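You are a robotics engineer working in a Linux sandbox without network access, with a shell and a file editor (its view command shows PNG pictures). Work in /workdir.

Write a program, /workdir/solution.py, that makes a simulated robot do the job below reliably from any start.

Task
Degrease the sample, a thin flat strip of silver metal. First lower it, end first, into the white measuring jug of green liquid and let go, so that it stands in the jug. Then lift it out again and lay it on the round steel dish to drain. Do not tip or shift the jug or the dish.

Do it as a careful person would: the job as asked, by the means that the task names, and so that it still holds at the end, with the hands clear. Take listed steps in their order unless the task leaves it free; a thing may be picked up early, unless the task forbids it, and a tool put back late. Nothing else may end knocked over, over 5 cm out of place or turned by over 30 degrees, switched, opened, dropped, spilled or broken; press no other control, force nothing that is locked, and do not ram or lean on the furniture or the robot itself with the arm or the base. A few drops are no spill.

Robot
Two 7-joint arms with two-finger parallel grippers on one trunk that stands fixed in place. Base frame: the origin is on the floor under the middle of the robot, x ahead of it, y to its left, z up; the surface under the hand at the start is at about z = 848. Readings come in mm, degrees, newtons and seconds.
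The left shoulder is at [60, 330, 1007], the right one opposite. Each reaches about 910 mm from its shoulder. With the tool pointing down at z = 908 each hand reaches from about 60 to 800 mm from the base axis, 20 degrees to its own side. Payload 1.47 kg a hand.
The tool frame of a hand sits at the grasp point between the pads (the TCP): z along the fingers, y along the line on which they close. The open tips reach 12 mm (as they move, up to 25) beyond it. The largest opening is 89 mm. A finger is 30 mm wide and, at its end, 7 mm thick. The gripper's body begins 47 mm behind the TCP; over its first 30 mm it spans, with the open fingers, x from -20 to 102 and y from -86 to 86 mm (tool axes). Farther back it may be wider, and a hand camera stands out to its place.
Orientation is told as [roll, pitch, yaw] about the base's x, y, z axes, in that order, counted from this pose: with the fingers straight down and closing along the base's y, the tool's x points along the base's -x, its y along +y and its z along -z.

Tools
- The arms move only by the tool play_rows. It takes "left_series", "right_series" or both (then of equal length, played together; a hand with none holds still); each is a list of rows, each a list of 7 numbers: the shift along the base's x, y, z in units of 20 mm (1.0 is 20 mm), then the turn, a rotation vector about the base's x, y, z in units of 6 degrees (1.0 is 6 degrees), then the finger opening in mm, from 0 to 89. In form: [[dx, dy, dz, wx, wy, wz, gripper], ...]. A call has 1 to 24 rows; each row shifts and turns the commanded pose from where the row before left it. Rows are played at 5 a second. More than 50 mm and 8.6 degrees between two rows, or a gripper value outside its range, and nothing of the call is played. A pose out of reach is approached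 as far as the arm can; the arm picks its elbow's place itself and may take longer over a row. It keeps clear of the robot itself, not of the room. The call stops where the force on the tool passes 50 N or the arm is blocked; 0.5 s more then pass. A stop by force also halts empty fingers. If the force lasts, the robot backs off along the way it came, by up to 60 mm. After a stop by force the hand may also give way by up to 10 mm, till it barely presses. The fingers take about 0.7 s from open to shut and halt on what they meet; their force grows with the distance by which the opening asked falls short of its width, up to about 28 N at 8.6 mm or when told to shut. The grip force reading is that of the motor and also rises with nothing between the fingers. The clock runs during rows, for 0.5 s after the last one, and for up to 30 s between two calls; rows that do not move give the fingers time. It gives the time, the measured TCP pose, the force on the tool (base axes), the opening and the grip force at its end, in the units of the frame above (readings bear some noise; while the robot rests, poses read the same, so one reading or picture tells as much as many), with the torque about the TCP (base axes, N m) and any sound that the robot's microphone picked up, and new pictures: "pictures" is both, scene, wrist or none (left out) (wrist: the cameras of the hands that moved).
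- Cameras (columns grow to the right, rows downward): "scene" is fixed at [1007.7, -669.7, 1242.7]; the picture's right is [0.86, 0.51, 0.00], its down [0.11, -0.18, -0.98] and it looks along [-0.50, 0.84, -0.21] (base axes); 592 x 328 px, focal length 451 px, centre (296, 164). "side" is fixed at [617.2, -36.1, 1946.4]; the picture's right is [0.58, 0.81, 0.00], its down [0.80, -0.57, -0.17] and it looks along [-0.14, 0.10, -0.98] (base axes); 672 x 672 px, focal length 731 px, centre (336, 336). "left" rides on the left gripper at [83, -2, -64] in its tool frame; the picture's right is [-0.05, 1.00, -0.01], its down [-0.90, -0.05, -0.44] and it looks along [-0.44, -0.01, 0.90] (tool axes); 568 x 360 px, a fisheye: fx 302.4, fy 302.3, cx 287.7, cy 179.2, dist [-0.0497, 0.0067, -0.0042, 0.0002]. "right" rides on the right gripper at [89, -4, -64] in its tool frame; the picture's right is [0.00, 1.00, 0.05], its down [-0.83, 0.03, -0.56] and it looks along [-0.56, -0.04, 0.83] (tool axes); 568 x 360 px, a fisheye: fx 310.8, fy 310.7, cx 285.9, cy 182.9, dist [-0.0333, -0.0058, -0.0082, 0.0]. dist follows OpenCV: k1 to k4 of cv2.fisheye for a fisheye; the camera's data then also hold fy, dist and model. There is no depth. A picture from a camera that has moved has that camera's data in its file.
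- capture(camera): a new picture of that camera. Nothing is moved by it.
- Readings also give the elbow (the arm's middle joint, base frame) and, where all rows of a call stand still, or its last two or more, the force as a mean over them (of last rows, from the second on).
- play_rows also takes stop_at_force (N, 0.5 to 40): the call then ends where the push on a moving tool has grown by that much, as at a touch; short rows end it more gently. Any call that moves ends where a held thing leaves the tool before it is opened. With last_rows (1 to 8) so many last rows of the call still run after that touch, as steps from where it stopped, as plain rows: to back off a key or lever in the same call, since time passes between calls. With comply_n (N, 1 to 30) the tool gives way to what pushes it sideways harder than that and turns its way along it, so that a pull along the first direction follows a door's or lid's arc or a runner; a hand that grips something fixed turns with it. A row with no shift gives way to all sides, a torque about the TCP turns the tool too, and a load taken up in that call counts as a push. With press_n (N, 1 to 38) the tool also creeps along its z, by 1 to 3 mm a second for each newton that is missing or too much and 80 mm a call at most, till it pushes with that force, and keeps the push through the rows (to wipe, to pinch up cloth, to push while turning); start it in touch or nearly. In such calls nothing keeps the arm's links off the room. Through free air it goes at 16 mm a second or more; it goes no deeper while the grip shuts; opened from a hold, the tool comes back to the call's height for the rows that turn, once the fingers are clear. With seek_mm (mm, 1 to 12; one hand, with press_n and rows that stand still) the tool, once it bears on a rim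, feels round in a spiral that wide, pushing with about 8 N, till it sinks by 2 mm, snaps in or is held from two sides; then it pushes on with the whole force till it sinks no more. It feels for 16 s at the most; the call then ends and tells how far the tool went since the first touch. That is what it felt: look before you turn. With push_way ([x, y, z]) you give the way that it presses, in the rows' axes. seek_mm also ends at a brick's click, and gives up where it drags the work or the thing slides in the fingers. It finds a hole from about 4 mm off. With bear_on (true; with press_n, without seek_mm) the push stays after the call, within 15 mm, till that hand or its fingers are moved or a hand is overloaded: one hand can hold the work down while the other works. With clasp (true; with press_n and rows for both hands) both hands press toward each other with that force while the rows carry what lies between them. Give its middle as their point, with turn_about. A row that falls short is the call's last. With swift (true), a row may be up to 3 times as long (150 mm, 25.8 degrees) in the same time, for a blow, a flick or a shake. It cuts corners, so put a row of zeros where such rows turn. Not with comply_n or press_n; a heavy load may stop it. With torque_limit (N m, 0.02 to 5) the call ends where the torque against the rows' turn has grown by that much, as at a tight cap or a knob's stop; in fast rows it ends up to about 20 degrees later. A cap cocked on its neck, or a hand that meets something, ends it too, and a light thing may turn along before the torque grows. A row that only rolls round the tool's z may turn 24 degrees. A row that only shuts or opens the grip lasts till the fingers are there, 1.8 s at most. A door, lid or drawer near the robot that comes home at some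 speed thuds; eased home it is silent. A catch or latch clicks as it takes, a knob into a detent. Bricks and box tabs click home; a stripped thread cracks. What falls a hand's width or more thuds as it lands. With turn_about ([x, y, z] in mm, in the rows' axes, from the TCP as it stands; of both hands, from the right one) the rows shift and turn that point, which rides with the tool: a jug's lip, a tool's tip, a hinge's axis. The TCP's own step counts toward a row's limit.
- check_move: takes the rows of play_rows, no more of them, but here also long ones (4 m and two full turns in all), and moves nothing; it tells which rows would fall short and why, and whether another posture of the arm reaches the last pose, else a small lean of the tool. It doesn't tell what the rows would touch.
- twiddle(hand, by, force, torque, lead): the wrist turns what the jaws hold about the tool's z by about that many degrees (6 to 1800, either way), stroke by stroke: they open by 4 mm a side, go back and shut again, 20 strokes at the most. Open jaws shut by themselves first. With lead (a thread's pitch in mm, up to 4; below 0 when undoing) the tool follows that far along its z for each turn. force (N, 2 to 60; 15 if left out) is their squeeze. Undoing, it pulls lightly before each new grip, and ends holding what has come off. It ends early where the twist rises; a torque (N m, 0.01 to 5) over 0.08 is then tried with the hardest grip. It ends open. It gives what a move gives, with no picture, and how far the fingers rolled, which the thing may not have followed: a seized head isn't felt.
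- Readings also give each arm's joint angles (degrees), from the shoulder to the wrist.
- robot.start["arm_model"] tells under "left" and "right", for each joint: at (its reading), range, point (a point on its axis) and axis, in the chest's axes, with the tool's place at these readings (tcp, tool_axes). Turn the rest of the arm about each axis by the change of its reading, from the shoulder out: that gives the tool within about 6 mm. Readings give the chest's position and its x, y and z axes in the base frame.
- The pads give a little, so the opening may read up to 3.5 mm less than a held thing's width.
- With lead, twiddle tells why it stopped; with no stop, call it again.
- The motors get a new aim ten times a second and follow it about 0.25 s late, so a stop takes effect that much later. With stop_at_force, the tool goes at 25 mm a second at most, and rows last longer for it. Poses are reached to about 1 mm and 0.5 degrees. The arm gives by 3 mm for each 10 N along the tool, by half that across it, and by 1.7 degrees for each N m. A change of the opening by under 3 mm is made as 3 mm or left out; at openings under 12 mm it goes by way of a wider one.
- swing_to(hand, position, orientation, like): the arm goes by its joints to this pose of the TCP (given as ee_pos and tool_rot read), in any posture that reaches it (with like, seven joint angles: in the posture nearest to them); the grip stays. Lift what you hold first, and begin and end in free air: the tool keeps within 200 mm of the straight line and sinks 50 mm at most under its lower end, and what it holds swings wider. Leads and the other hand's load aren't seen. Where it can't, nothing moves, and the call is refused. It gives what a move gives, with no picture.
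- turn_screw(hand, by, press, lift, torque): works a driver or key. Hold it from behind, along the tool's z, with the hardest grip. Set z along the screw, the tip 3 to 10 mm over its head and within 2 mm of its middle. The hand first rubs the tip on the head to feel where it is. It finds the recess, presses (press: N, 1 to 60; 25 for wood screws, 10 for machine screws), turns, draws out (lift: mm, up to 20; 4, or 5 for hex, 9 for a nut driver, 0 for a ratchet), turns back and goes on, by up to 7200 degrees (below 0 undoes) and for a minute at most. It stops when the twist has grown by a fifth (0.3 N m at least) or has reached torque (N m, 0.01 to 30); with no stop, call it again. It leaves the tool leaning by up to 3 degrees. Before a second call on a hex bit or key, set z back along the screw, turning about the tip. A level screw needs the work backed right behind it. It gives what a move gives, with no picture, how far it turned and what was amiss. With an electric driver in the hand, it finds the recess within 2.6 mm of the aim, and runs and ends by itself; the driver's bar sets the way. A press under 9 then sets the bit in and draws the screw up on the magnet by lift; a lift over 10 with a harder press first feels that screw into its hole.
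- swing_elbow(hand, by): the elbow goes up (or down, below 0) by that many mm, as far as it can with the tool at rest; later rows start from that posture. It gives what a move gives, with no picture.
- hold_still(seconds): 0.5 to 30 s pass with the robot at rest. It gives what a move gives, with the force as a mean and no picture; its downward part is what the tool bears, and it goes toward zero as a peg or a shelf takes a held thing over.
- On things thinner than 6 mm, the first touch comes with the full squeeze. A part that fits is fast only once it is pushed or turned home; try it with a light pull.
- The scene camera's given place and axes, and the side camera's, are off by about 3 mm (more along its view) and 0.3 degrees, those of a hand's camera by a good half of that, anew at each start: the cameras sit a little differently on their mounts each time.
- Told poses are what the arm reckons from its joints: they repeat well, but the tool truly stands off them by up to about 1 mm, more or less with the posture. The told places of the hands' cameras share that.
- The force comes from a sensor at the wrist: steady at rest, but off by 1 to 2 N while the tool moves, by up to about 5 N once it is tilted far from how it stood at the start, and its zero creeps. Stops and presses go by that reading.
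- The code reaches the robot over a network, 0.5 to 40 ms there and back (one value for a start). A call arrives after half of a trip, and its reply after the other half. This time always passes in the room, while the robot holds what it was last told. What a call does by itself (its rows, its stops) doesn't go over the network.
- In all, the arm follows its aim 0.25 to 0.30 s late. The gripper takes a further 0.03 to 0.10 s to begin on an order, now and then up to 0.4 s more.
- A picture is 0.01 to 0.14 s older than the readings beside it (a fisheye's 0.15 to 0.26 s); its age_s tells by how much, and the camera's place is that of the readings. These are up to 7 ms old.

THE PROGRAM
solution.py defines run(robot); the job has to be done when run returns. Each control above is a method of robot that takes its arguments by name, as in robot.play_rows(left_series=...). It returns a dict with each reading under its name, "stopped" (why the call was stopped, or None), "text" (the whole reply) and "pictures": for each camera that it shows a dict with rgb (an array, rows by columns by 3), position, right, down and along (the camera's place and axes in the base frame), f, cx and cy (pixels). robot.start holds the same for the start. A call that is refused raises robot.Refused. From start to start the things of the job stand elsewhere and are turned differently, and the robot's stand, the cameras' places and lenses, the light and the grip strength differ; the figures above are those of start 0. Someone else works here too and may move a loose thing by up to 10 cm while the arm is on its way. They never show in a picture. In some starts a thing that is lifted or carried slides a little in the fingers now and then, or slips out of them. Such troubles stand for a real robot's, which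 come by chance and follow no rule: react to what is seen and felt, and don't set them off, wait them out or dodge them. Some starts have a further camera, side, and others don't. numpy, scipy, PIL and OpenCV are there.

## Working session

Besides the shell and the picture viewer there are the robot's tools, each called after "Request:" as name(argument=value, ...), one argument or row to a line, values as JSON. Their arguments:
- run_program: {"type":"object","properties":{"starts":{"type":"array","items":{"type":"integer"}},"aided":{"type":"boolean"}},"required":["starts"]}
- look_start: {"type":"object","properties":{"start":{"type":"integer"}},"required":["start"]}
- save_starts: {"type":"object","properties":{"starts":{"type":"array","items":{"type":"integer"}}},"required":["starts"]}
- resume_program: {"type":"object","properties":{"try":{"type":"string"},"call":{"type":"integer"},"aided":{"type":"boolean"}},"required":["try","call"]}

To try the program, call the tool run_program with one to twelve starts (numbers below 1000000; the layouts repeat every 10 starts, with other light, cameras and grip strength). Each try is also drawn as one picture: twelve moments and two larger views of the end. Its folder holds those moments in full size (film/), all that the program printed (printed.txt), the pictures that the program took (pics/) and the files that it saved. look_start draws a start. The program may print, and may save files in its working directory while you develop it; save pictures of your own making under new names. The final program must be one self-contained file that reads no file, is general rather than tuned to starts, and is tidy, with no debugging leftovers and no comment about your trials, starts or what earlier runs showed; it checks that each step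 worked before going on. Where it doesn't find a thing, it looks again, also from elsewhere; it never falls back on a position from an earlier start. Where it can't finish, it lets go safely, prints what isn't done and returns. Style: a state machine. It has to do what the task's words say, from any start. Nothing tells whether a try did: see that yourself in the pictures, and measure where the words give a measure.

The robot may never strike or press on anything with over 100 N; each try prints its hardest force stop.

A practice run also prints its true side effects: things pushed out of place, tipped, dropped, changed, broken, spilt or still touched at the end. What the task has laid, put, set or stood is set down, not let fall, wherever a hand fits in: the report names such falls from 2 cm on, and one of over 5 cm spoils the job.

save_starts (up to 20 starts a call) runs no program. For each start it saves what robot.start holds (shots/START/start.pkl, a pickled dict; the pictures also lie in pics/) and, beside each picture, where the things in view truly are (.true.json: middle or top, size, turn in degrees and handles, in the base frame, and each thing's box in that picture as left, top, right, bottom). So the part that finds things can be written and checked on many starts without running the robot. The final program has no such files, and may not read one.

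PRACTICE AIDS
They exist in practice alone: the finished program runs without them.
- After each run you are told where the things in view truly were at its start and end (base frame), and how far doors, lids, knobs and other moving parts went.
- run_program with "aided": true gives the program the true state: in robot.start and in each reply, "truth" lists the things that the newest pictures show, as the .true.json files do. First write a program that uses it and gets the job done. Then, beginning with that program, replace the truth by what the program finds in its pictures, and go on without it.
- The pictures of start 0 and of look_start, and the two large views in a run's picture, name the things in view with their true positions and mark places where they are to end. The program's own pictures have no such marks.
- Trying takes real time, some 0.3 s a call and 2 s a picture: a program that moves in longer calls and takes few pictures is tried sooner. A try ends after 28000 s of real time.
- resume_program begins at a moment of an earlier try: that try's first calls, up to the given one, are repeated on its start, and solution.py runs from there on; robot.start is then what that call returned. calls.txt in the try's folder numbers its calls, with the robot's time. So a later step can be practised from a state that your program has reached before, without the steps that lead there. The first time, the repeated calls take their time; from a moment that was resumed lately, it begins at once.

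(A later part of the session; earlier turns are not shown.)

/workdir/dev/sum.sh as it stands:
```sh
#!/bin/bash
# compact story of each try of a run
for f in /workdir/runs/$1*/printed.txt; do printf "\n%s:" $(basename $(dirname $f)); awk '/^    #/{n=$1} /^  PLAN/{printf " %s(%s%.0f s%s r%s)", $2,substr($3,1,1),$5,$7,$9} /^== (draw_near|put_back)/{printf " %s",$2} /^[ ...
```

```bash
bash /workdir/dev/sum.sh 011
```

```text
011_start136: take(l11 s-0 r180) dip(l10 s1 r180) #52 DIP: slid; dip(l8 s3 r180) take(r9 s50 r0) lay(r2 s51 r0) #110 LAY: slid; lay(r3 s86 r0) #130 LAY: slid; lay(r0 s127 r0) dip(r10 s127 r0) take(r8 s35 r0) lay(r4 s34 r0) #191 LAY: slid; lay(r2 s44 r0) #225 Done: ; #225 END 225 calls 326.4 s cpu 111;

011_start138: take(l9 s-0 r180) #43 TAKE: slipped; take(l10 s-0 r180) dip(l8 s-0 r180) take(r3 s-0 r180) #113 !! moved jug [790, -87, 914] -> [792, -86, 914]; #114 TAKE: slipped; take(r8 s-0 r180) dip(r5 s1 r180) take(r3 s-0 r180) lay(r1 s4 r180) #208 Done: ; #208 END 208 calls 294.4 s cpu 63;

011_start139: take(r6 s-0 r180) #33 TAKE: GONE; take(l6 s-0 r180) dip(l4 s0 r180) take(l2 s15 r180) lay(l1 s13 r180) #137 Done: ; #137 END 137 calls 222.7 s cpu 69;

011_start141: take(l6 s-0 r180) #33 TAKE: GONE; take(l6 s-0 r180) #54 TAKE: GONE; take(l6 s-0 r180) #75 TAKE: GONE; take(l6 s-0 r180) #96 TAKE: GONE; take(l6 s-0 r180) #117 TAKE: GONE; take(l6 s-0 r180) #138 TAKE: GONE; take(l6 s-0 r180) #159 TAKE: GONE; take(l6 s-0 r180) #180 TAKE: GONE; take(l6 s-0 r180) #201 TAKE: GONE; take(l6 s-0 r180) #222 TAKE: GONE; take(l6 s-0 r180) #243 TAKE: GONE; take(l6 s-0 r180) #264 TAKE: GONE; take(l6 s-0 r180) #285 TAKE: GONE; take(l6 s-0 r180) #306 TAKE: GONE; take(l6 s-0 r180) #327 TAKE: GONE; take(l6 s-0 r180) #348 TAKE: GONE; take(l6 s-0 r180) #369 TAKE: GONE;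 #373 Not done: standing the strip in the jug, and laying the strip on the d; #373 END 373 calls 596.7 s cpu 

011_start144: take(r15 s-0 r180) #30 TAKE: GONE; take(r15 s-0 r180) dip(r14 s-0 r180) take(r12 s35 r0) lay(r5 s36 r0) #128 Done: ; #128 END 128 calls 194.8 s cpu 53;

011_start145: take(r12 s-0 r180) dip(r10 s0 r180) #50 DIP: slipped; take(r12 s-0 r180) dip(r11 s-0 r180) #82 DIP: slipped; take(r12 s-0 r180) dip(r10 s0 r180) take(r9 s40 r0) lay(r2 s42 r0) #159 LAY: slid; lay(r0 s50 r0) #176 LAY: slid; dip(r0 s81 r0) put_back #182 PUT_BACK: the strip can't be set down as it is held; dip(r0 s81 r0) put_back #182 PUT_BACK: the strip can't be set down as it is held; dip(r0 s81 r0) put_back #182 PUT_BACK: the strip can't be set down as it is held; dip(r0 s81 r0) put_back #182 PUT_BACK: the strip can't be set down as it is held; dip(r0 s82 r0) put_back #182 PUT_BACK: the strip can't be set down as it is held; dip(r0 s82 r0) put_back #182 PUT_BACK: the strip can't be set down

011_start147: take(l9 s-0 r180) dip(l7 s7 r180) #49 !! moved jug [650, -162, 901] -> [653, -167, 901]; take(l7 s30 r180) #79 !! moved jug [653, -167, 901] -> [650, -170, 901]; #80 TAKE: slipped; take(l11 s-0 r180) dip(l8 s0 r180) take(l6 s-0 r180) #143 !! moved jug [650, -170, 901] -> [647, -167, 901]; #144 TAKE: slipped; take(r28 s60 r180) dip(r7 s63 r180) take(l7 s-0 r180) lay(l3 s0 r180) #224 LAY: slid; lay(l1 s12 r180) #260 Done: ; #260 END 260 calls 391.5 s cpu 114;

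011_start148: take(l9 s-0 r180) dip(l7 s-0 r180) #48 DIP: slipped; take(l11 s-0 r180) dip(l8 s-0 r180) #86 DIP: slid; dip(l5 s4 r180) take(r3 s-0 r180) #135 !! moved jug [788, -86, 914] -> [798, -78, 914]; #136 TAKE: slipped; #137 RECOVER: the jug is GONE; take(r54 s40 r180) #178 !! moved jug [798, -78, 914] -> [799, -76, 914]; dip(r8 s44 r180) take(r3 s-0 r180) #220 !! moved jug [800, -76, 914] -> [787, -55, 914]; #221 TAKE: slipped; #222 RECOVER: the jug is GONE; take(l0 s-0 r0) draw_near #250 DRAW_NEAR: no hand can take the strip where it is; take(l0 s-0 r0) draw_near #261 DRAW_NEAR: no hand can take the strip where it is; take(l0 s-0 r0) draw_near #272 DRAW_NEAR: no hand can take the strip where it i

011_start150: take(r9 s-0 r180) #32 TAKE: GONE; take(l8 s-0 r180) dip(l8 s1 r180) take(l7 s30 r0) lay(l2 s33 r0) #135 Done: ; #135 END 135 calls 227.4 s cpu 72;

011_start153: take(r5 s-0 r180) #40 TAKE: slipped; take(r6 s-0 r180) #67 TAKE: slipped; take(r6 s-0 r180) dip(r4 s-0 r180) take(r3 s-0 r180) lay(r1 s2 r180) #161 Done: ; #161 END 161 calls 226.1 s cpu 46;
```

```bash
cd /workdir && wc -l src/*.py && cat src/6_job.py
```

```text
  285 src/1_geometry.py
  310 src/2_vision.py
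  172 src/3_arm.py
  186 src/4_plan.py
  179 src/5_rig.py
  322 src/6_job.py
 1454 total
# ---------------------------------------------------------------------------- the job

SURE, STILL_THERE, GLIMPSE = 0.65, 0.55, 0.3    # shares of an outline that have to show in the pictures
AWKWARD = 30                                    # a plan that costs more is a last resort
MOST_SETBACKS, MOST_STATES = 16, 140


class State(Enum):
    SURVEY = auto()
    FIND_VESSELS = auto()
    FIND_STRIP = auto()
    TAKE = auto()
    DRAW_NEAR = auto()
    CHECK_HOLD = auto()
    DIP = auto()
    LAY = auto()
    PUT_BACK = auto()
    RECOVER = auto()
    FINISH = auto()
    END = auto()


class Job:
    """The state machine. Each state is a method that returns the next state or raises a Setback."""

    def __init__(self, robot):
        self.rig = Rig(robot)
        self.arm = self.rig.arms[0]
        self.jug = self.dish = self.planner = self.strip = None
        self.overview = []
        self.free_place = None      # the strip as it last lay on the table
        self.first_place = None     # where it was first seen
        self.first_cover = 0        # how much of it was between the pads when they closed
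        self.left_in = None         # the kind of vessel in which it was last let go on purpose
        self.failed = []            # tool poses that have led to a setback
        self.dipped = self.laid = False

    def run(self):
        state, setbacks = State.SURVEY, 0
        for _ in range(MOST_STATES):
            try:
                state = getattr(self, state.name.lower())()
            except Setback as setback:
                print(f"{state.name}: {setback}")
                setbacks += 1
                state = State.RECOVER if setbacks <= MOST_SETBACKS else State.FINISH
            if state is State.END:
                return
        self.finish()

    # The states

    def survey(self):
        self.overview = self.rig.first_views + next(self.rig.overviews())
        return State.FIND_VESSELS

    def find_vessels(self):
        if not self.jug:
            self.jug = self.find_vessel(Jug, 8)
            self.rig.table = self.jug.foot[2]
            self.note_things()
        self.dish = self.dish or self.find_vessel(Dish, 1.5)
        self.level(self.rig.table)
        self.planner = Planner(self.rig.arms, self.jug, self.dish, self.failed)
        return State.CHECK_HOLD if self.arm.load else State.FIND_STRIP

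    def find_strip(self):
        found = next(filter(None, map(self.strip_near, self.strip_places())), None)
        if not found:
            print("The strip is nowhere to be seen.")
            return State.FINISH
        self.strip, self.first_place = found, self.first_place or found
        self.planner = Planner(self.rig.arms, self.jug, self.dish, self.failed)
        self.note_things()
        if self.jug.holds(found):
            self.dipped = self.left_in is Jug
        elif self.dish.holds(found):
            self.laid = self.left_in is Dish
        else:
            self.dipped = False
        return State.FINISH if self.laid else State.TAKE

    def take(self):
        planner = self.planner
        move = planner.take(self.strip, planner.lay if self.dipped else planner.dip)
        if self.dipped and move.cost > AWKWARD:
            move = cheapest([move, planner.take(self.strip, planner.dip)])
        if move.cost == np.inf or move.cost > AWKWARD and self.on_table(self.strip):
            return State.DRAW_NEAR
        self.grasp(move)
        move = self.hold()
        self.first_cover = self.arm.cover()
        self.rig.glide(self.arm, above(move.tool, 12), 3)
        self.rig.glide(self.arm, self.planner.lifted(move), 10)
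        return State.CHECK_HOLD

    def draw_near(self):
        """Slides a strip that can't be taken back to its first place, or from there toward the robot."""
        strayed = norm(self.strip.centre - self.first_place.centre) > 25
        move, step = self.planner.drag(self.strip, self.first_place.centre if strayed else 450 * X)
        if move.cost == np.inf or not self.on_table(self.strip):
            raise Setback("no hand can take the strip where it is")
        self.grasp(move)
        self.rig.feel(self.arm, shift(step + Z) @ self.arm.pose, 4, force=5)
        self.let_go()
        if not strayed:
            self.first_place = self.strip
        return State.FIND_STRIP

    def check_hold(self):
        """A strip that has slid far out of the fingers goes back into the jug, to be taken anew."""
        self.measure_hold(self.look_round())
        slid_out = self.strip.tilt > 45 and self.arm.cover() < 0.7 * self.first_cover
        return State.LAY if self.dipped and not slid_out else State.DIP

    def dip(self):
        move = self.planner.dip(self.hold())
        return self.set_down(move, self.jug) if move.cost < np.inf else State.PUT_BACK

    def lay(self):
        move = self.planner.lay(self.hold())
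        return self.set_down(move, self.dish) if move.cost < np.inf else State.DIP

    def put_back(self):
        move = replace(self.hold(), strip=self.free_place)
        if not self.free_place or self.planner.reach_cost(move) == np.inf:
            raise Setback("the strip can't be set down as it is held")
        return self.set_down(move, None)

    def recover(self):
        arm, self.overview = self.arm, []
        if not arm.load and arm.order == SHUT:
            self.rig.grip(arm, self.strip.width + SLACK)
        if self.planner and self.rig.room(arm, arm.pose, self.rig.obstacles()) < 12:
            self.rig.glide(arm, above(arm.pose, self.planner.lift(arm.held(arm.pose)) if arm.load else HOVER))
        self.check_vessels(self.look_round())
        return State.FIND_VESSELS

    def finish(self):
        rig, arm = self.rig, self.arm
        with suppress(Setback):
            if arm.load and self.planner:
                self.put_back()
        with suppress(Setback):
            if arm.load:
                rig.feel(arm, above(arm.pose, rig.table - 10 - arm.held(arm.pose).bottom), 2, force=3)
                self.let_go()
        for each in rig.arms:
            with suppress(Setback):
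                rig.park(each)
        if self.laid:
            print("Done: the strip has stood in the jug and now lies on the dish.")
        else:
            print("Not done:" + ("" if self.dipped else " standing the strip in the jug, and"),
                  "laying the strip on the dish.")
        return State.END

    # What the states share

    def note_things(self):
        """Tells the rig what to keep clear of; a strip that isn't held may stand out of the jug."""
        things = [self.jug, self.dish]
        if self.strip and not self.arm.load:
            things += [self.strip, self.jug and replace(self.jug, height=self.strip.length)]
        self.rig.things = [thing for thing in things if thing]

    def past_vessels(self, views):
        return [view.behind(self.jug, self.dish) for view in views]

    def level(self, table):
        """Takes over a better height of the table; the rims stay where they were seen."""
        self.rig.table = table
        for vessel in (self.jug, self.dish):
            vessel.height, vessel.foot[2] = vessel.centre[2] - table, table
        self.note_things()

    @contextmanager
    def trying(self, move):
        """Has the planner shun a move that ends in a setback of its own making."""
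        try:
            yield
        except Mishap:
            raise
        except Setback:
            self.failed.append(move.tool)
            raise

    def overviews(self):
        if self.overview:
            yield self.overview
        yield from self.rig.overviews()

    def find_vessel(self, kind, doubt):
        """Looks closely at the likely places of a vessel; the table's height is known to about `doubt`."""
        for overview in self.overviews():
            for guess in vessel_guesses(kind, overview, self.rig.table):
                views = self.rig.inspect(guess.centre, 130 + 1.5 * guess.radius)
                found = fit_vessel(guess, views, 6, 6)
                found.foot[2] = np.clip(found.foot[2], self.rig.table - 2 * doubt, self.rig.table + 2 * doubt)
                found = fit_vessel(found, views, 2, min(doubt, 3))
                if support(found.outline, views) > SURE:
                    return fit_handle(found, views + overview) if kind is Jug else found
        raise Setback(f"the {kind.__name__.lower()} is nowhere to be seen")

    def check_vessels(self, views):
        views = self.rig.past_load(views)
        for name, vessel in (("jug", self.jug), ("dish", self.dish)):
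            if vessel and support(vessel.outline, views, 2) < STILL_THERE:
                setattr(self, name, None)
                self.planner = None
                raise Mishap(f"the {name} is no longer where it was")

    def certainty(self, strip, views):
        """How well the pictures bear out the strip; outside the vessels its colour has to stand out too."""
        return support(strip.outline, views, coloured=not (self.jug.holds(strip) or self.dish.holds(strip)))

    def strip_places(self):
        if self.strip:
            yield self.strip
        for overview in self.overviews():
            model = self.strip or Strip(np.eye(4))
            yield from strip_guesses(model, self.past_vessels(overview), SEARCH_AREA, self.rig.table)[:2]

    def drift(self, vessel, views):
        """How far the pictures show a vessel off its place; nothing if they don't show it clearly."""
        seen = fit(lambda change: replace(vessel, foot=vessel.foot + (*change, 0)), [4, 4], views)
        return (seen.foot - vessel.foot) * (support(seen.outline, views) > GLIMPSE)

    def strip_near(self, guess):
        views = self.rig.inspect(guess.centre + 40 * sin(guess.tilt) * Z, 210)
        for vessel in (self.jug, self.dish):
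            if norm((vessel.foot - guess.centre)[:2]) < vessel.radius:
                vessel.foot += self.drift(vessel, views)
        views = self.past_vessels(views)
        for group in strip_candidates(guess, self.jug, self.dish, views) if views else ():
            found = max(group, key=lambda strip: self.certainty(strip, views), default=guess)
            if not self.strip:
                found = fit_lying(found, views, 2, resize=True)
            if self.certainty(found, views) > SURE:
                return found
        return None

    def on_table(self, strip):
        return strip.tilt < 3 and strip.bottom < self.rig.table + 8

    def approach(self, move):
        """Brings the open fingers down to just over the grasp, centring them on the strip on the way."""
        rig, arm = self.rig, move.arm
        rig.make_room_for(arm)
        rig.grip(arm, move.strip.width + SLACK)
        rig.travel(arm, above(move.tool, HOVER), move.tool)
        for height in (32, 9):
            rig.glide(arm, above(move.tool, height), 3, force=5)
            views = self.past_vessels(rig.look(arm.name))
            seen = move.to(fit_lying(move.strip, views, 3).pose)
            offset, across = place_of(seen.tool - move.tool), move.tool[:3, 1]
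            if self.certainty(seen.strip, views) < STILL_THERE or norm(offset[:2]) > 9:
                raise Mishap("the strip is no longer where it was")
            move.strip = move.strip.at(shift(offset @ across * across) @ move.strip.pose)

    def grasp(self, move):
        """Closes the fingers on the strip's edges; over the table, they first feel for its top."""
        rig, arm, self.arm = self.rig, move.arm, move.arm
        on_table = self.on_table(move.strip)
        with self.trying(move):
            self.approach(move)
            if rig.feel(arm, above(move.tool, -7 if on_table else 0), 1.5, force=3):
                rig.glide(arm, above(arm.pose, 2.6))
            rig.grip(arm, SHUT)
            if abs(arm.opening - move.strip.width + 1) > 4:
                raise Setback("the fingers have not closed on the strip's edges")
        arm.load, self.left_in = replace(move.strip, pose=inverse(move.grasp), width=arm.opening), None
        self.strip = arm.held(arm.pose)
        if on_table:
            self.free_place = self.strip
            self.level(self.strip.bottom)
        self.note_things()

    def hold(self):
        return Move(self.arm, self.strip, inverse(self.arm.load.pose))

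    def look_round(self):
        """New views from all cameras, that of the working hand first."""
        return self.rig.look(*sorted(self.rig.cameras, key=lambda name: name != self.arm.name))

    def measure_hold(self, views):
        """Finds how the strip sits in the fingers; tells how far that is from what was believed."""
        arm, believed = self.arm, self.arm.held(self.arm.pose)
        self.strip = fit_held(believed, arm.pose, self.past_vessels(views))
        arm.load = self.strip.at(inverse(arm.pose) @ self.strip.pose)
        self.check_vessels(views)
        return norm(self.strip.surface() - believed.surface()).max()

    def set_down(self, move, vessel):
        """Carries the strip over its place, aims anew, lowers it till it bears, lets go and withdraws."""
        rig, arm = self.rig, self.arm
        with self.trying(move):
            rig.travel(arm, self.planner.lifted(move), move.tool)
            views = self.look_round()
            if self.measure_hold(views) > 12:
                raise Mishap("the strip has slid in the fingers")
            move.grasp = self.hold().grasp
            if vessel:
                move.strip = move.strip.at(shift(self.drift(vessel, rig.past_load(views[:1]))) @ move.strip.pose)
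            rig.glide(arm, self.planner.lifted(move), 4)
            rig.glide(arm, above(move.tool, 20), 4, force=5)
            if not rig.feel(arm, above(move.tool, -12), 1.5, force=2.5):
                raise Setback("the strip has found no support")
        self.left_in = type(vessel)
        self.let_go()
        return State.FIND_STRIP

    def let_go(self):
        arm = self.arm
        self.strip, arm.load = arm.held(arm.pose), None
        self.note_things()
        self.rig.grip(arm, self.strip.width + SLACK)
        self.rig.glide(arm, above(arm.pose, HOVER), 8)


def run(robot):
    Job(robot).run()
```

```bash
cd /workdir && cat src/4_plan.py
```

```text
# ---------------------------------------------------------------------------- planning

CLUTTER = 45.0      # the hand's body stays this high, over whatever else lies on the table
HOVER = 58.0        # every approach and retreat is a vertical move of at least this length
SLACK = 14.0        # the open fingers are this much wider than the strip
LEANS = (11, 17)    # the strip is stood at one of these angles, short of the jug's rim by RIM_GAP
RIM_GAP = 4.5
SLANTS = (0, 15, 25, 30, 35, 40, 50, 60)
DIRECTIONS = range(0, 360, 15)


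@dataclass
class Move:
    """Where an arm takes or leaves the strip; `grasp` is the tool's pose in the strip's frame."""
    arm: Arm
    strip: Strip
    grasp: np.ndarray
    cost: float = 0.0

    @property
    def tool(self):
        return self.strip.pose @ self.grasp

    def to(self, pose):
        """The same hold with the strip at another pose, at the cost of the turn that leads there."""
        return Move(self.arm, self.strip.at(pose), self.grasp, norm(turn_between(self.strip.pose, pose)) / 150)


def cheapest(moves):
    return min(moves, key=lambda move: move.cost)


def grasp_at(strip, inset, depth, slant, roll):
    """The finger tips' middles `inset` from the strip's +x end and `depth` past its middle plane."""
    tips = shift((strip.length / 2 - inset, 0, -depth)) @ turn(Y, 180 + slant)
    return tips @ shift(-tip_reach(strip.width) * Z) @ turn(Z, roll)


def grasp_on(strip, cover, slant, roll):
    """A grasp by the edges that reaches `cover` in from the strip's +x end, slanted toward that end."""
    if slant:
        beyond = min(cover * cos(slant) / 2, cover * cos(slant) - PAD / 2 + 2)
        return grasp_at(strip, cover - beyond * cos(slant), beyond * sin(slant) + 0.5, slant, roll)
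    return grasp_at(strip, cover - PAD / 2, strip.thickness / 2 + (3 if strip.tilt > 45 else -0.5), 0, roll)


def ways_round(strip):
    """The strip with each end as its +x end and each face as its +z face, unless that points down."""
    turned = (strip.at(strip.pose @ turn(Z, end) @ turn(X, face)) for end, face in product((0, 180), repeat=2))
    return [each for each in turned if min(each.pose[2, 0], each.pose[2, 2]) > -0.7]


class Planner:
    """Chooses arms, grasps and directions so that all later steps stay within easy reach."""

    def __init__(self, arms, jug, dish, failed=()):
        """`failed` holds tool poses that have led to a setback."""
        self.arms, self.jug, self.dish, self.failed = arms, jug, dish, failed
        self.obstacles = np.vstack([jug.surface(), dish.surface()])
        self.later_costs = {}

    @property
    def table(self):
        return self.jug.foot[2]

    def later(self, key, plan):
        if key not in self.later_costs:
            self.later_costs[key] = plan().cost
        return self.later_costs[key]

    def lift(self, strip):
        """How far the strip has to rise from its pose before it may be carried sideways."""
        rims = [vessel.centre[2] + 25 - strip.bottom for vessel in (self.jug, self.dish)
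                if strip.boxes().gaps(vessel.surface())[0] < 15]
        return max([HOVER, *rims])

    def lifted(self, move):
        """The tool's pose with the strip lifted clear; where reach is short, a standing strip is also righted."""
        pose = above(move.strip.pose, self.lift(move.strip))
        if move.strip.tilt < 45 or move.arm.effort(pose @ move.grasp) < 2:
            return pose @ move.grasp
        righted = pose @ turn(Y, -azimuth_of(pose[2, ::2]), -move.strip.length / 2 * X)
        return min(pose @ move.grasp, righted @ move.grasp, key=move.arm.effort)

    def dip_cover(self, strip):
        """How much of the strip's end the fingers may cover and still stay above the jug's rim."""
        return np.clip(strip.length - (self.jug.height - self.jug.floor) / cos(LEANS[0]) - 6, 16, PAD)

    def finger_gap(self, move):
        near = self.obstacles[norm(self.obstacles - place_of(move.tool)) < 110]
        fingers = [move.arm.fingers(move.tool, move.strip.width + more) for more in (0, SLACK)]
        if fingers[0].corners()[..., 2].min() < min(self.table, move.strip.bottom) - 2:
            return -np.inf
        return min(boxes.gaps(near).min() for boxes in fingers)

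    def pose_cost(self, arm, tool):
        body = arm.body(tool)
        room = min(body.gaps(self.obstacles).min(), body.corners()[..., 2].min() - self.table - CLUTTER + 10)
        if room < 4:
            return np.inf
        failures = sum(norm(place_of(tool - other)) < 12 and norm(turn_between(tool, other)) < 15
                       for other in self.failed)
        return 3 * np.exp((4 - room) / 4) + arm.effort(tool) + 4 * failures

    def reach_cost(self, move):
        cost = self.pose_cost(move.arm, move.tool)
        if cost < np.inf:
            cost += max(map(move.arm.effort, (above(move.tool, HOVER), self.lifted(move))))
        return cost

    def grasp_for(self, arm, strip, slant, roll, covers):
        """The grasp of this kind that best weighs a firm hold against room for the fingers."""
        moves = []
        for cover in covers:
            move = Move(arm, strip, grasp_on(strip, cover, slant, roll))
            gap = self.finger_gap(move)
            move.cost = (max(PAD - cover, 0) / 5) ** 2 + max(3 - gap, 0) ** 2 + slant / 40 + (slant / 36) ** 4
            moves.append(move)
            if gap > 3 or gap == -np.inf:
                break
        return cheapest(moves)

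    def take(self, strip, onward):
        """The best way to take the strip for the step `onward`."""
        covers = np.arange(PAD if onward == self.lay else self.dip_cover(strip), 9, -1.5)
        if onward == self.lay and not self.jug.holds(strip):
            covers = [(strip.length + PAD) / 2, *covers]
        moves = []
        for turned, arm, slant, roll in product(ways_round(strip), self.arms, SLANTS, (0, 180)):
            move = self.grasp_for(arm, turned, slant, roll, covers)
            if moves and move.cost >= cheapest(moves).cost:
                continue
            move.cost += self.reach_cost(move)
            if move.cost < np.inf:
                key = (onward.__name__, arm.name, slant, roll, move.grasp[0, 3] > strip.length / 4)
                move.cost += self.later(key, lambda: onward(move))
            moves.append(move)
        return cheapest(moves)

    def dip(self, hold):
        """The best way to stand the held strip in the jug, leaning away from the hand."""
        moves = []
        for lean, azimuth in product(LEANS, DIRECTIONS):
            move = hold.to(standing(hold.strip, self.jug, azimuth, lean, gap=RIM_GAP))
            move.cost += (lean - LEANS[0]) / 2 + self.reach_cost(move)
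            moves.append((move, (azimuth, lean + 3)))
        best = replace(hold, cost=np.inf)
        for move, settled in sorted(moves, key=lambda option: option[0].cost):
            if move.cost + 2 < best.cost:
                strip = hold.strip.at(standing(hold.strip, self.jug, *settled))
                move.cost += self.later(settled, lambda: self.take(strip, self.lay))
                best = cheapest([best, move])
        return best

    def lay(self, hold):
        """The best way to lay the held strip on the dish, the held end as low as the fingers allow."""
        moves, alone = [], Planner(self.arms, self.dish, self.dish)
        for end, margin, contact, cost in ((0, 6, 0.5, 0), (180, 14, 0.36, 2)):
            rest = resting(hold.strip, self.dish, 0, margin) @ turn(Z, end)
            for raised in np.arange(0.5, 15, 0.5):
                pose = rest @ turn(Y, -raised, -contact * hold.strip.length * X)
                if alone.finger_gap(hold.to(pose)) > 2.5:
                    break
            for azimuth in DIRECTIONS:
                move = hold.to(turn(Z, azimuth, self.dish.foot) @ pose)
                move.cost += cost + raised / 8 + (self.reach_cost(move) if self.finger_gap(move) > 1 else np.inf)
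                moves.append(move)
        return cheapest(moves)

    def drag(self, strip, goal):
        """The best pinch of a lying strip with the finger tips' corners, and where it then slides toward the goal."""
        way, options = (goal - strip.centre) * (1, 1, 0), []
        for turned, arm, slant, roll in product(ways_round(strip), self.arms, range(0, 51, 10), (0, 180)):
            depth = strip.thickness / 2 - 0.5 - PAD / 2 * sin(slant)
            pinch = Move(arm, turned, grasp_at(turned, 25, depth, slant, roll), slant / 20)
            pinch.cost += self.reach_cost(pinch) if self.finger_gap(pinch) > 2 else np.inf
            for swerve in range(-60, 61, 20):
                step = min(norm(way), 80) * heading(azimuth_of(way) + swerve)
                path = [pinch.to(shift(part * step) @ turned.pose) for part in (0.3, 0.6, 1)]
                free = pinch.cost < np.inf and all(
                    min(self.finger_gap(move), move.strip.boxes().gaps(self.obstacles)[0]) > 8 for move in path)
                cost = max(self.pose_cost(arm, move.tool) for move in path) if free else np.inf
                options.append((replace(pinch, cost=pinch.cost + cost + abs(swerve) / 10), step))
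        return min(options, key=lambda option: option[0].cost)
```

```bash
cd /workdir && cat src/5_rig.py && cat src/3_arm.py
```

```text
# ---------------------------------------------------------------------------- moving and looking

class Setback(Exception):
    """A step has not worked."""


class Refusal(Setback):
    """The robot has not accepted a call."""


class Mishap(Setback):
    """A thing has slid, slipped or been moved."""


class Rig:
    """The robot's controls, each with a check that it did what was asked."""

    def __init__(self, robot):
        self.robot = robot
        self.arms = [Arm(name, robot.start) for name in ("left", "right")]
        self.cameras = list(robot.start["pictures"])
        self.table = self.arms[0].shoulder[2] - 160
        self.things = []
        for arm in self.arms:
            if arm.opening > WIDE_OPEN - 1:
                view = View(robot.start["pictures"][arm.name])
                seen = fit(lambda change: OpenFingers(arm.pose @ shift(change)), [2.5] * 3, [view])
                arm.camera_error = place_of(inverse(arm.pose) @ seen.pose)
        self.first_views = [self.view(*named) for named in robot.start["pictures"].items()]

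    def view(self, camera, picture):
        view = View(picture)
        for arm in self.arms:
            view.blockers.append(arm.fingers(arm.pose, arm.opening))
            if arm.name == camera:
                view.eye -= arm.pose[:3, :3] @ arm.camera_error
            else:
                view.blockers += [arm.body(arm.pose), *arm.links()]
        return view

    def look(self, *cameras):
        self.call("hold_still", seconds=0.5)
        return [self.view(name, self.robot.capture(camera=name)["pictures"][name]) for name in cameras]

    def past_load(self, views):
        return [view.behind(*(arm.held(arm.pose) for arm in self.arms if arm.load)) for view in views]

    def call(self, control, **arguments):
        """Runs a control; tells why it was stopped, if it was."""
        try:
            reply = getattr(self.robot, control)(**arguments)
        except self.robot.Refused as refusal:
            raise Refusal(f"{control} was refused: {refusal}") from refusal
        for arm in self.arms:
            arm.read(reply)
        for arm in self.arms:
            if arm.load and (arm.opening < arm.load.width - 10 or "left the tool" in str(reply["stopped"])):
                arm.load = None
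                raise Mishap("the strip has slipped out of the fingers")
        return reply["stopped"]

    def grip(self, arm, opening):
        arm.order = float(opening)
        self.call("play_rows", **{f"{arm.name}_series": [[0.0] * 6 + [arm.order]] * 2})

    def feel(self, arm, goal, step, force=None):
        """Goes straight toward the goal by `step` a row; tells whether a touch ended the move."""
        way, twist = place_of(goal - arm.pose), turn_between(arm.pose, goal)
        count = int(max(norm(way) / step, norm(twist) / 3)) + 1
        row = [*(way / count / 20).tolist(), *(twist / count / 6).tolist(), arm.order]
        guard = {"stop_at_force": force} if force else {}
        for done in range(0, count, 24):
            if self.call("play_rows", **{f"{arm.name}_series": [row] * min(count - done, 24)}, **guard):
                return True
        if norm(place_of(goal - arm.pose)) > 4 or norm(turn_between(arm.pose, goal)) > 3:
            raise Setback("the hand has fallen short of its goal")
        return False

    def glide(self, arm, goal, step=12, force=None):
        if self.feel(arm, goal, step, force):
            raise Setback("the hand has met something on its way")

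    def room(self, arm, pose, obstacles):
        """The least distance of the hand and its load from the things and from the table's clutter."""
        return min(min(part.gaps(obstacles).min(), part.corners()[..., 2].min() - self.table - CLUTTER)
                   for part in arm.hand(pose))

    def obstacles(self):
        return np.vstack([np.zeros((0, 3)), *(thing.surface() for thing in self.things)])

    def route(self, arm, goal, end, cruise):
        """Postures on the way to the goal that keep the load on a straight course, `cruise` high at least."""
        anchor = arm.load.centre if arm.load else np.zeros(3)
        first, last = carry(arm.pose, anchor), carry(goal, anchor)
        count = int(abs(end - arm.joints).max() / (40 if arm.load else 70)) + 1
        postures = []
        for part in np.linspace(0, 1, count + 1):
            spot, blend = first + part * (last - first), arm.joints + part * (end - arm.joints)
            if 0 < part < 1 or spot[2] < cruise:
                spot[2] = max(spot[2], cruise)
                pose = arm.forward(blend[None])[0][0]
                poses = [shift(spot - carry(pose, anchor) - nearer * heading(arm.facing(spot))) @ pose
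                         for nearer in range(0, 200, 25)]
                easy = next((each for each in poses if arm.effort(each) < 2), None)
                postures.append(blend if easy is None else arm.posture_near(easy, blend, 0.05))
        return np.array([*postures, end])

    def travel(self, arm, goal, then=None):
        """Swings through free air to the goal, into a posture that also suits the pose `then`."""
        end = arm.joints
        for pose in (goal,) if then is None else (then, goal):
            end = arm.posture_near(pose, end, 0.003 if end is arm.joints else 0.03)
            if end is None:
                raise Setback("a pose is out of reach")
        obstacles, routes = self.obstacles(), []
        wanted = min(18, *(self.room(arm, pose, obstacles) for pose in (arm.pose, goal))) - 4
        for cruise in self.table + np.arange(0, 420, 30):
            postures = self.route(arm, goal, end, cruise)
            steps = np.linspace([arm.joints, *postures[:-1]], postures, 12).reshape(-1, 7)
            routes.append((min(self.room(arm, pose, obstacles) for pose in arm.forward(steps)[0]), postures))
            if routes[-1][0] > wanted:
                break
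        room, postures = max(routes, key=lambda route: route[0])
        if room < min(wanted, 4):
            raise Setback("there is no free way for the arm")
        for pose, posture in zip([*arm.forward(postures)[0][:-1], goal], postures):
            self.swing(arm, pose, posture)

    def swing(self, arm, pose, posture):
        """One short leg of a route: by the joints or, where that is refused, in a straight line."""
        angles = Rotation.from_matrix(pose[:3, :3] @ TOOL_DOWN).as_euler("xyz", degrees=True)
        try:
            if self.call("swing_to", hand=arm.name, position=place_of(pose).tolist(),
                         orientation=angles.tolist(), like=posture.tolist()):
                raise Setback("the arm has met something on its way")
        except Refusal:
            self.glide(arm, pose)

    def park(self, arm):
        """Takes the hand up and aside, where its camera overlooks the table."""
        pose = arm.aimed(np.array([640, 0, self.table]), 700, -50 * np.sign(arm.shoulder[1]), 48)
        if norm(place_of(pose - arm.pose)) > 20:
            self.travel(arm, pose)

    def make_room_for(self, arm):
        for other in self.arms:
            if other is not arm:
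                self.park(other)

    def inspect(self, point, distance):
        """Two views of a point from either side, taken by the arm that does it most easily."""
        obstacles, options = self.obstacles(), []
        arms = [arm for arm in self.arms if arm.load] or self.arms
        for arm, slant, farther in product(arms, range(0, 51, 10), (0, 40, 80, 140)):
            poses = [arm.aimed(point, distance + farther, arm.facing(point), slant, sway) for sway in (-16, 16)]
            poses.sort(key=lambda pose: norm(place_of(pose - arm.pose)))
            if min(self.room(arm, pose, obstacles) for pose in poses) > 25:
                cost = slant / 20 + farther / 40 + norm(place_of(poses[0] - arm.pose)) / 200
                options.append((cost + sum(map(arm.effort, poses)), arm, poses))
        cost, arm, poses = min(options, key=lambda option: option[0], default=(np.inf, None, None))
        views = []
        if cost < np.inf:
            self.make_room_for(arm)
            for pose in poses:
                self.travel(arm, pose)
                views += self.past_load(self.look(arm.name))
        return views

    def overviews(self):
        """Sets of views of the whole table, and then of its parts from other places."""
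        for arm in self.arms:
            if not arm.load:
                self.park(arm)
        yield self.past_load(self.look(*self.cameras))
        for y, x in product((0, -260, 260), (480, 760)):
            if views := self.inspect(np.array([x, y, self.table]), 400):
                yield views


# ---------------------------------------------------------------------------- the arms

WIDE_OPEN, SHUT = 89.0, 0.0
PAD = 30.0
TOOL_DOWN = np.diag([-1.0, 1.0, -1.0])
FINGER_EDGES = (((12, 44.5, 10.8), (-12, 44.5, 10.8), 14), ((-14.8, 44.5, 7), (-14.8, 44.5, -23), 20),
                ((14.9, 47.2, 10.3), (14.9, 50, 10.3), 10), ((14.9, 51.3, 9), (14.9, 51.3, 0), 9),
                ((14.9, 52.5, -5), (14.9, 52.5, -23), 12))


def tip_reach(opening):
    """How far the finger tips stand beyond the TCP."""
    return np.interp(opening, (0, 20, 40, 50, 60, 70, 89), (25, 25.5, 24.3, 23.1, 21.2, 18.7, 12.4))


@dataclass
class OpenFingers:
    """The wide open fingers as their own camera sees them."""
    pose: np.ndarray

    def outline(self, eye):
        lines = [carry(self.pose, np.linspace(*edge) * (1, side, 1))
                 for edge, side in product(FINGER_EDGES, (-1, 1))]
        return joined((line, unit(np.gradient(line, axis=0)), np.ones(len(line), bool)) for line in lines)


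def angle_about(axis, start, end):
    return np.degrees(np.arctan2(np.cross(start, end) @ axis,
                                 (start * end).sum(-1) - (start @ axis) * (end @ axis)))


def two_turns(outer, inner, start, end, branch):
    """The angles about two crossed axes that bring `start` to `end`; NaN where there are none."""
    on_outer, on_inner = end @ outer, start @ inner
    rest = (start * start).sum(-1) - on_outer ** 2 - on_inner ** 2
    rest = branch * np.sqrt(np.where(rest > 0, rest, np.nan))
    between = np.outer(on_outer, outer) + np.outer(on_inner, inner) + np.outer(rest, np.cross(outer, inner))
    return angle_about(outer, between, end), angle_about(inner, start, between)


class Arm:
    """The readings, the kinematics and the shape of one arm."""

    def __init__(self, name, start):
        self.name, self.order, self.load = name, WIDE_OPEN, None
        self.read(start)
        model, chest = start["arm_model"][name], shift(start["chest position"])
        chest[:3, :3] = np.array(start["chest axes"]).T
        self.points = carry(chest, model["point"])
        self.axes = unit(np.array(model["axis"]) @ chest[:3, :3].T)
        self.model_joints, self.limits = np.array(model["at"]), np.array(model["range"]).T
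        self.model_tool = chest @ shift(model["tcp"])
        self.model_tool[:3, :3] @= Rotation.from_matrix(np.array(model["tool_axes"]).T).as_matrix()
        self.shoulder, self.wrist = self.points[1], self.points[5]
        bends = np.arange(*self.limits[:, 3], 0.5) - self.model_joints[3]
        spans = norm(carry(self.joint(3, bends), self.wrist) - self.shoulder)
        self.spans, self.bends = spans[:spans.argmax():-1], bends[:spans.argmax():-1]
        camera = start["pictures"][name]
        self.camera = shift(camera["position"])
        self.camera[:3, :3] = np.array([camera["right"], camera["down"], camera["along"]]).T
        self.camera = inverse(self.pose) @ self.camera
        self.camera_error = np.zeros(3)

    def read(self, reply):
        self.pose = shift(reply[f"{self.name}_ee_pos"])
        angles = Rotation.from_euler("xyz", reply[f"{self.name}_tool_rot"], degrees=True)
        self.pose[:3, :3] = angles.as_matrix() @ TOOL_DOWN
        self.joints = np.array(reply[f"{self.name}_joint angles"])
        self.opening = reply[f"{self.name}_grip_width"]
        self.force = np.array(reply[f"{self.name}_wrist_force"])

    def joint(self, index, change):
        return turn(self.axes[index], change, self.points[index])

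    def forward(self, postures):
        """For rows of joint angles: the tool's poses, the joints' places and their axes."""
        moved, points, axes = np.eye(4), [], []
        for index, change in enumerate((postures - self.model_joints).T):
            moved = moved @ self.joint(index, change)
            points.append(carry(moved, self.points[index]))
            axes.append(moved[:, :3, :3] @ self.axes[index])
        return moved @ self.model_tool, np.stack(points, 1), np.stack(axes, 1)

    def postures(self, pose):
        """The postures that reach a pose, solved in closed form for many angles of the last joint."""
        last, wrist_side, shoulder_side = np.array(list(product(range(-168, 169, 3), (-1, 1), (-1, 1)))).T
        change = np.zeros((7, len(last)))
        change[6] = last - self.model_joints[6]
        rest = pose @ inverse(self.model_tool) @ self.joint(6, -change[6])
        span = carry(rest, self.wrist) - self.shoulder
        change[3] = np.interp(norm(span), self.spans, self.bends, np.nan, np.nan)
        if np.isnan(change[3]).all():
            return np.zeros((0, 7))
        change[4:6] = two_turns(self.axes[4], self.axes[5], -(span[:, None] @ rest[:, :3, :3])[:, 0],
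                                carry(self.joint(3, -change[3]), self.shoulder) - self.wrist, wrist_side)
        for index in (5, 4, 3):
            rest = rest @ self.joint(index, -change[index])
        change[:2] = two_turns(self.axes[0], self.axes[1], self.axes[2][None],
                               rest[:, :3, :3] @ self.axes[2], shoulder_side)
        rest = self.joint(1, -change[1]) @ self.joint(0, -change[0]) @ rest
        change[2] = angle_about(self.axes[2], self.axes[1], rest[:, :3, :3] @ self.axes[1])
        joints = wrap(change.T + self.model_joints)
        allowed = ((joints > self.limits[0] + 5) & (joints < self.limits[1] - 5)).all(1)
        return joints[allowed & (abs(joints[:, [0, 2, 4]]) < (130, 110, 125)).all(1)]

    def strain(self, postures):
        """How awkward each posture is: near a limit, stretched, twisted, low or singular."""
        tools, points, axes = self.forward(postures)
        slack = np.minimum(postures - self.limits[0], self.limits[1] - postures)
        reserve = self.spans[-1] - norm(points[:, 5] - self.shoulder)
        jacobian = np.concatenate([axes, np.cross(axes, place_of(tools)[:, None] - points) / 400], -1)
        ease = np.linalg.svd(jacobian, compute_uv=False)[:, -1]
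        return (2 * np.exp(-slack / 12).sum(1) + 5 * np.exp(-reserve / 10) + 2 * np.exp(-ease / 0.05)
                + 0.4 * ((postures[:, [2, 4]] / 90) ** 2).sum(1)
                + np.maximum((self.shoulder[2] + 80 - points[:, 3, 2]) / 100, 0) ** 2)

    def effort(self, pose):
        postures = self.postures(pose)[::2]
        return self.strain(postures).min() if len(postures) else np.inf

    def posture_near(self, pose, joints, weight):
        """An easy posture for the pose that is close to the joint angles; None if out of reach."""
        postures = self.postures(pose)
        if not len(postures):
            return None
        return postures[np.argmin(self.strain(postures) + weight * norm(postures - joints))]

    def held(self, pose):
        return self.load.at(pose @ self.load.pose)

    def cover(self):
        """How much of the held strip's length lies between the pads."""
        line = carry(self.load.pose, np.arange(-self.load.length / 2, self.load.length / 2)[:, None] * X)
        return np.sum((abs(line[:, 0]) < PAD / 2) & (line[:, 2] < tip_reach(self.opening) + 2))

    def hand(self, pose):
        """The boxes of the hand as it is now, and of what it holds, with the tool at the pose."""
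        parts = [self.fingers(pose, self.opening), self.body(pose)]
        return parts + [self.held(pose).boxes()] if self.load else parts

    def fingers(self, pose, opening):
        inner, tip = opening / 2, tip_reach(opening)
        low = np.array([(-15, inner, tip - 42), (-12, inner - 3, tip - 55), (-12, inner - 5, -78)])
        high = np.array([(15, inner + 8, tip), (12, inner + 24, tip - 38), (12, inner + 43, tip - 55)])
        return Boxes(pose, np.vstack([low, np.where(Y, -high, low)]), np.vstack([high, np.where(Y, -low, high)]))

    def body(self, pose):
        """The gripper's housing, the wrist, and the camera on its stalk."""
        x, y, z = place_of(self.camera)
        low = [(-27, -53, -80), (-40, -53, -290), (-58, -22, -120), (-110, -110, -285),
               (x - 14, y - 18, z - 32), (35, y - 7, -130)]
        high = [(27, 53, -45), (40, 53, -80), (-28, 22, -78), (110, 110, -205),
                (x + 30, y + 18, z + 10), (x, y + 7, z - 20)]
        return Boxes(pose, np.array(low), np.array(high))

    def links(self):
        """The upper arm and the forearm as they stand."""
        points = self.forward(self.joints[None])[1][0]
        for start, end in (points[[1, 3]], points[[3, 5]]):
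            way = end - start
            pose = sloped(start, azimuth_of(way), np.degrees(np.arcsin(unit(way)[2])))
            yield Boxes(pose, np.full((1, 3), -55), np.array([[norm(way) + 50, 55, 55]]))

    def aimed(self, point, distance, azimuth, slant, sway=0.0):
        """The tool pose whose camera looks down at a point, which then shows above the fingers."""
        sight = sloped(point, azimuth, slant - 90) @ turn(Z, sway) @ shift(-distance * X)
        return sight @ turn(Y, 98) @ turn(Z, -90) @ inverse(self.camera)

    def facing(self, point):
        return azimuth_of(point - self.shoulder)
```

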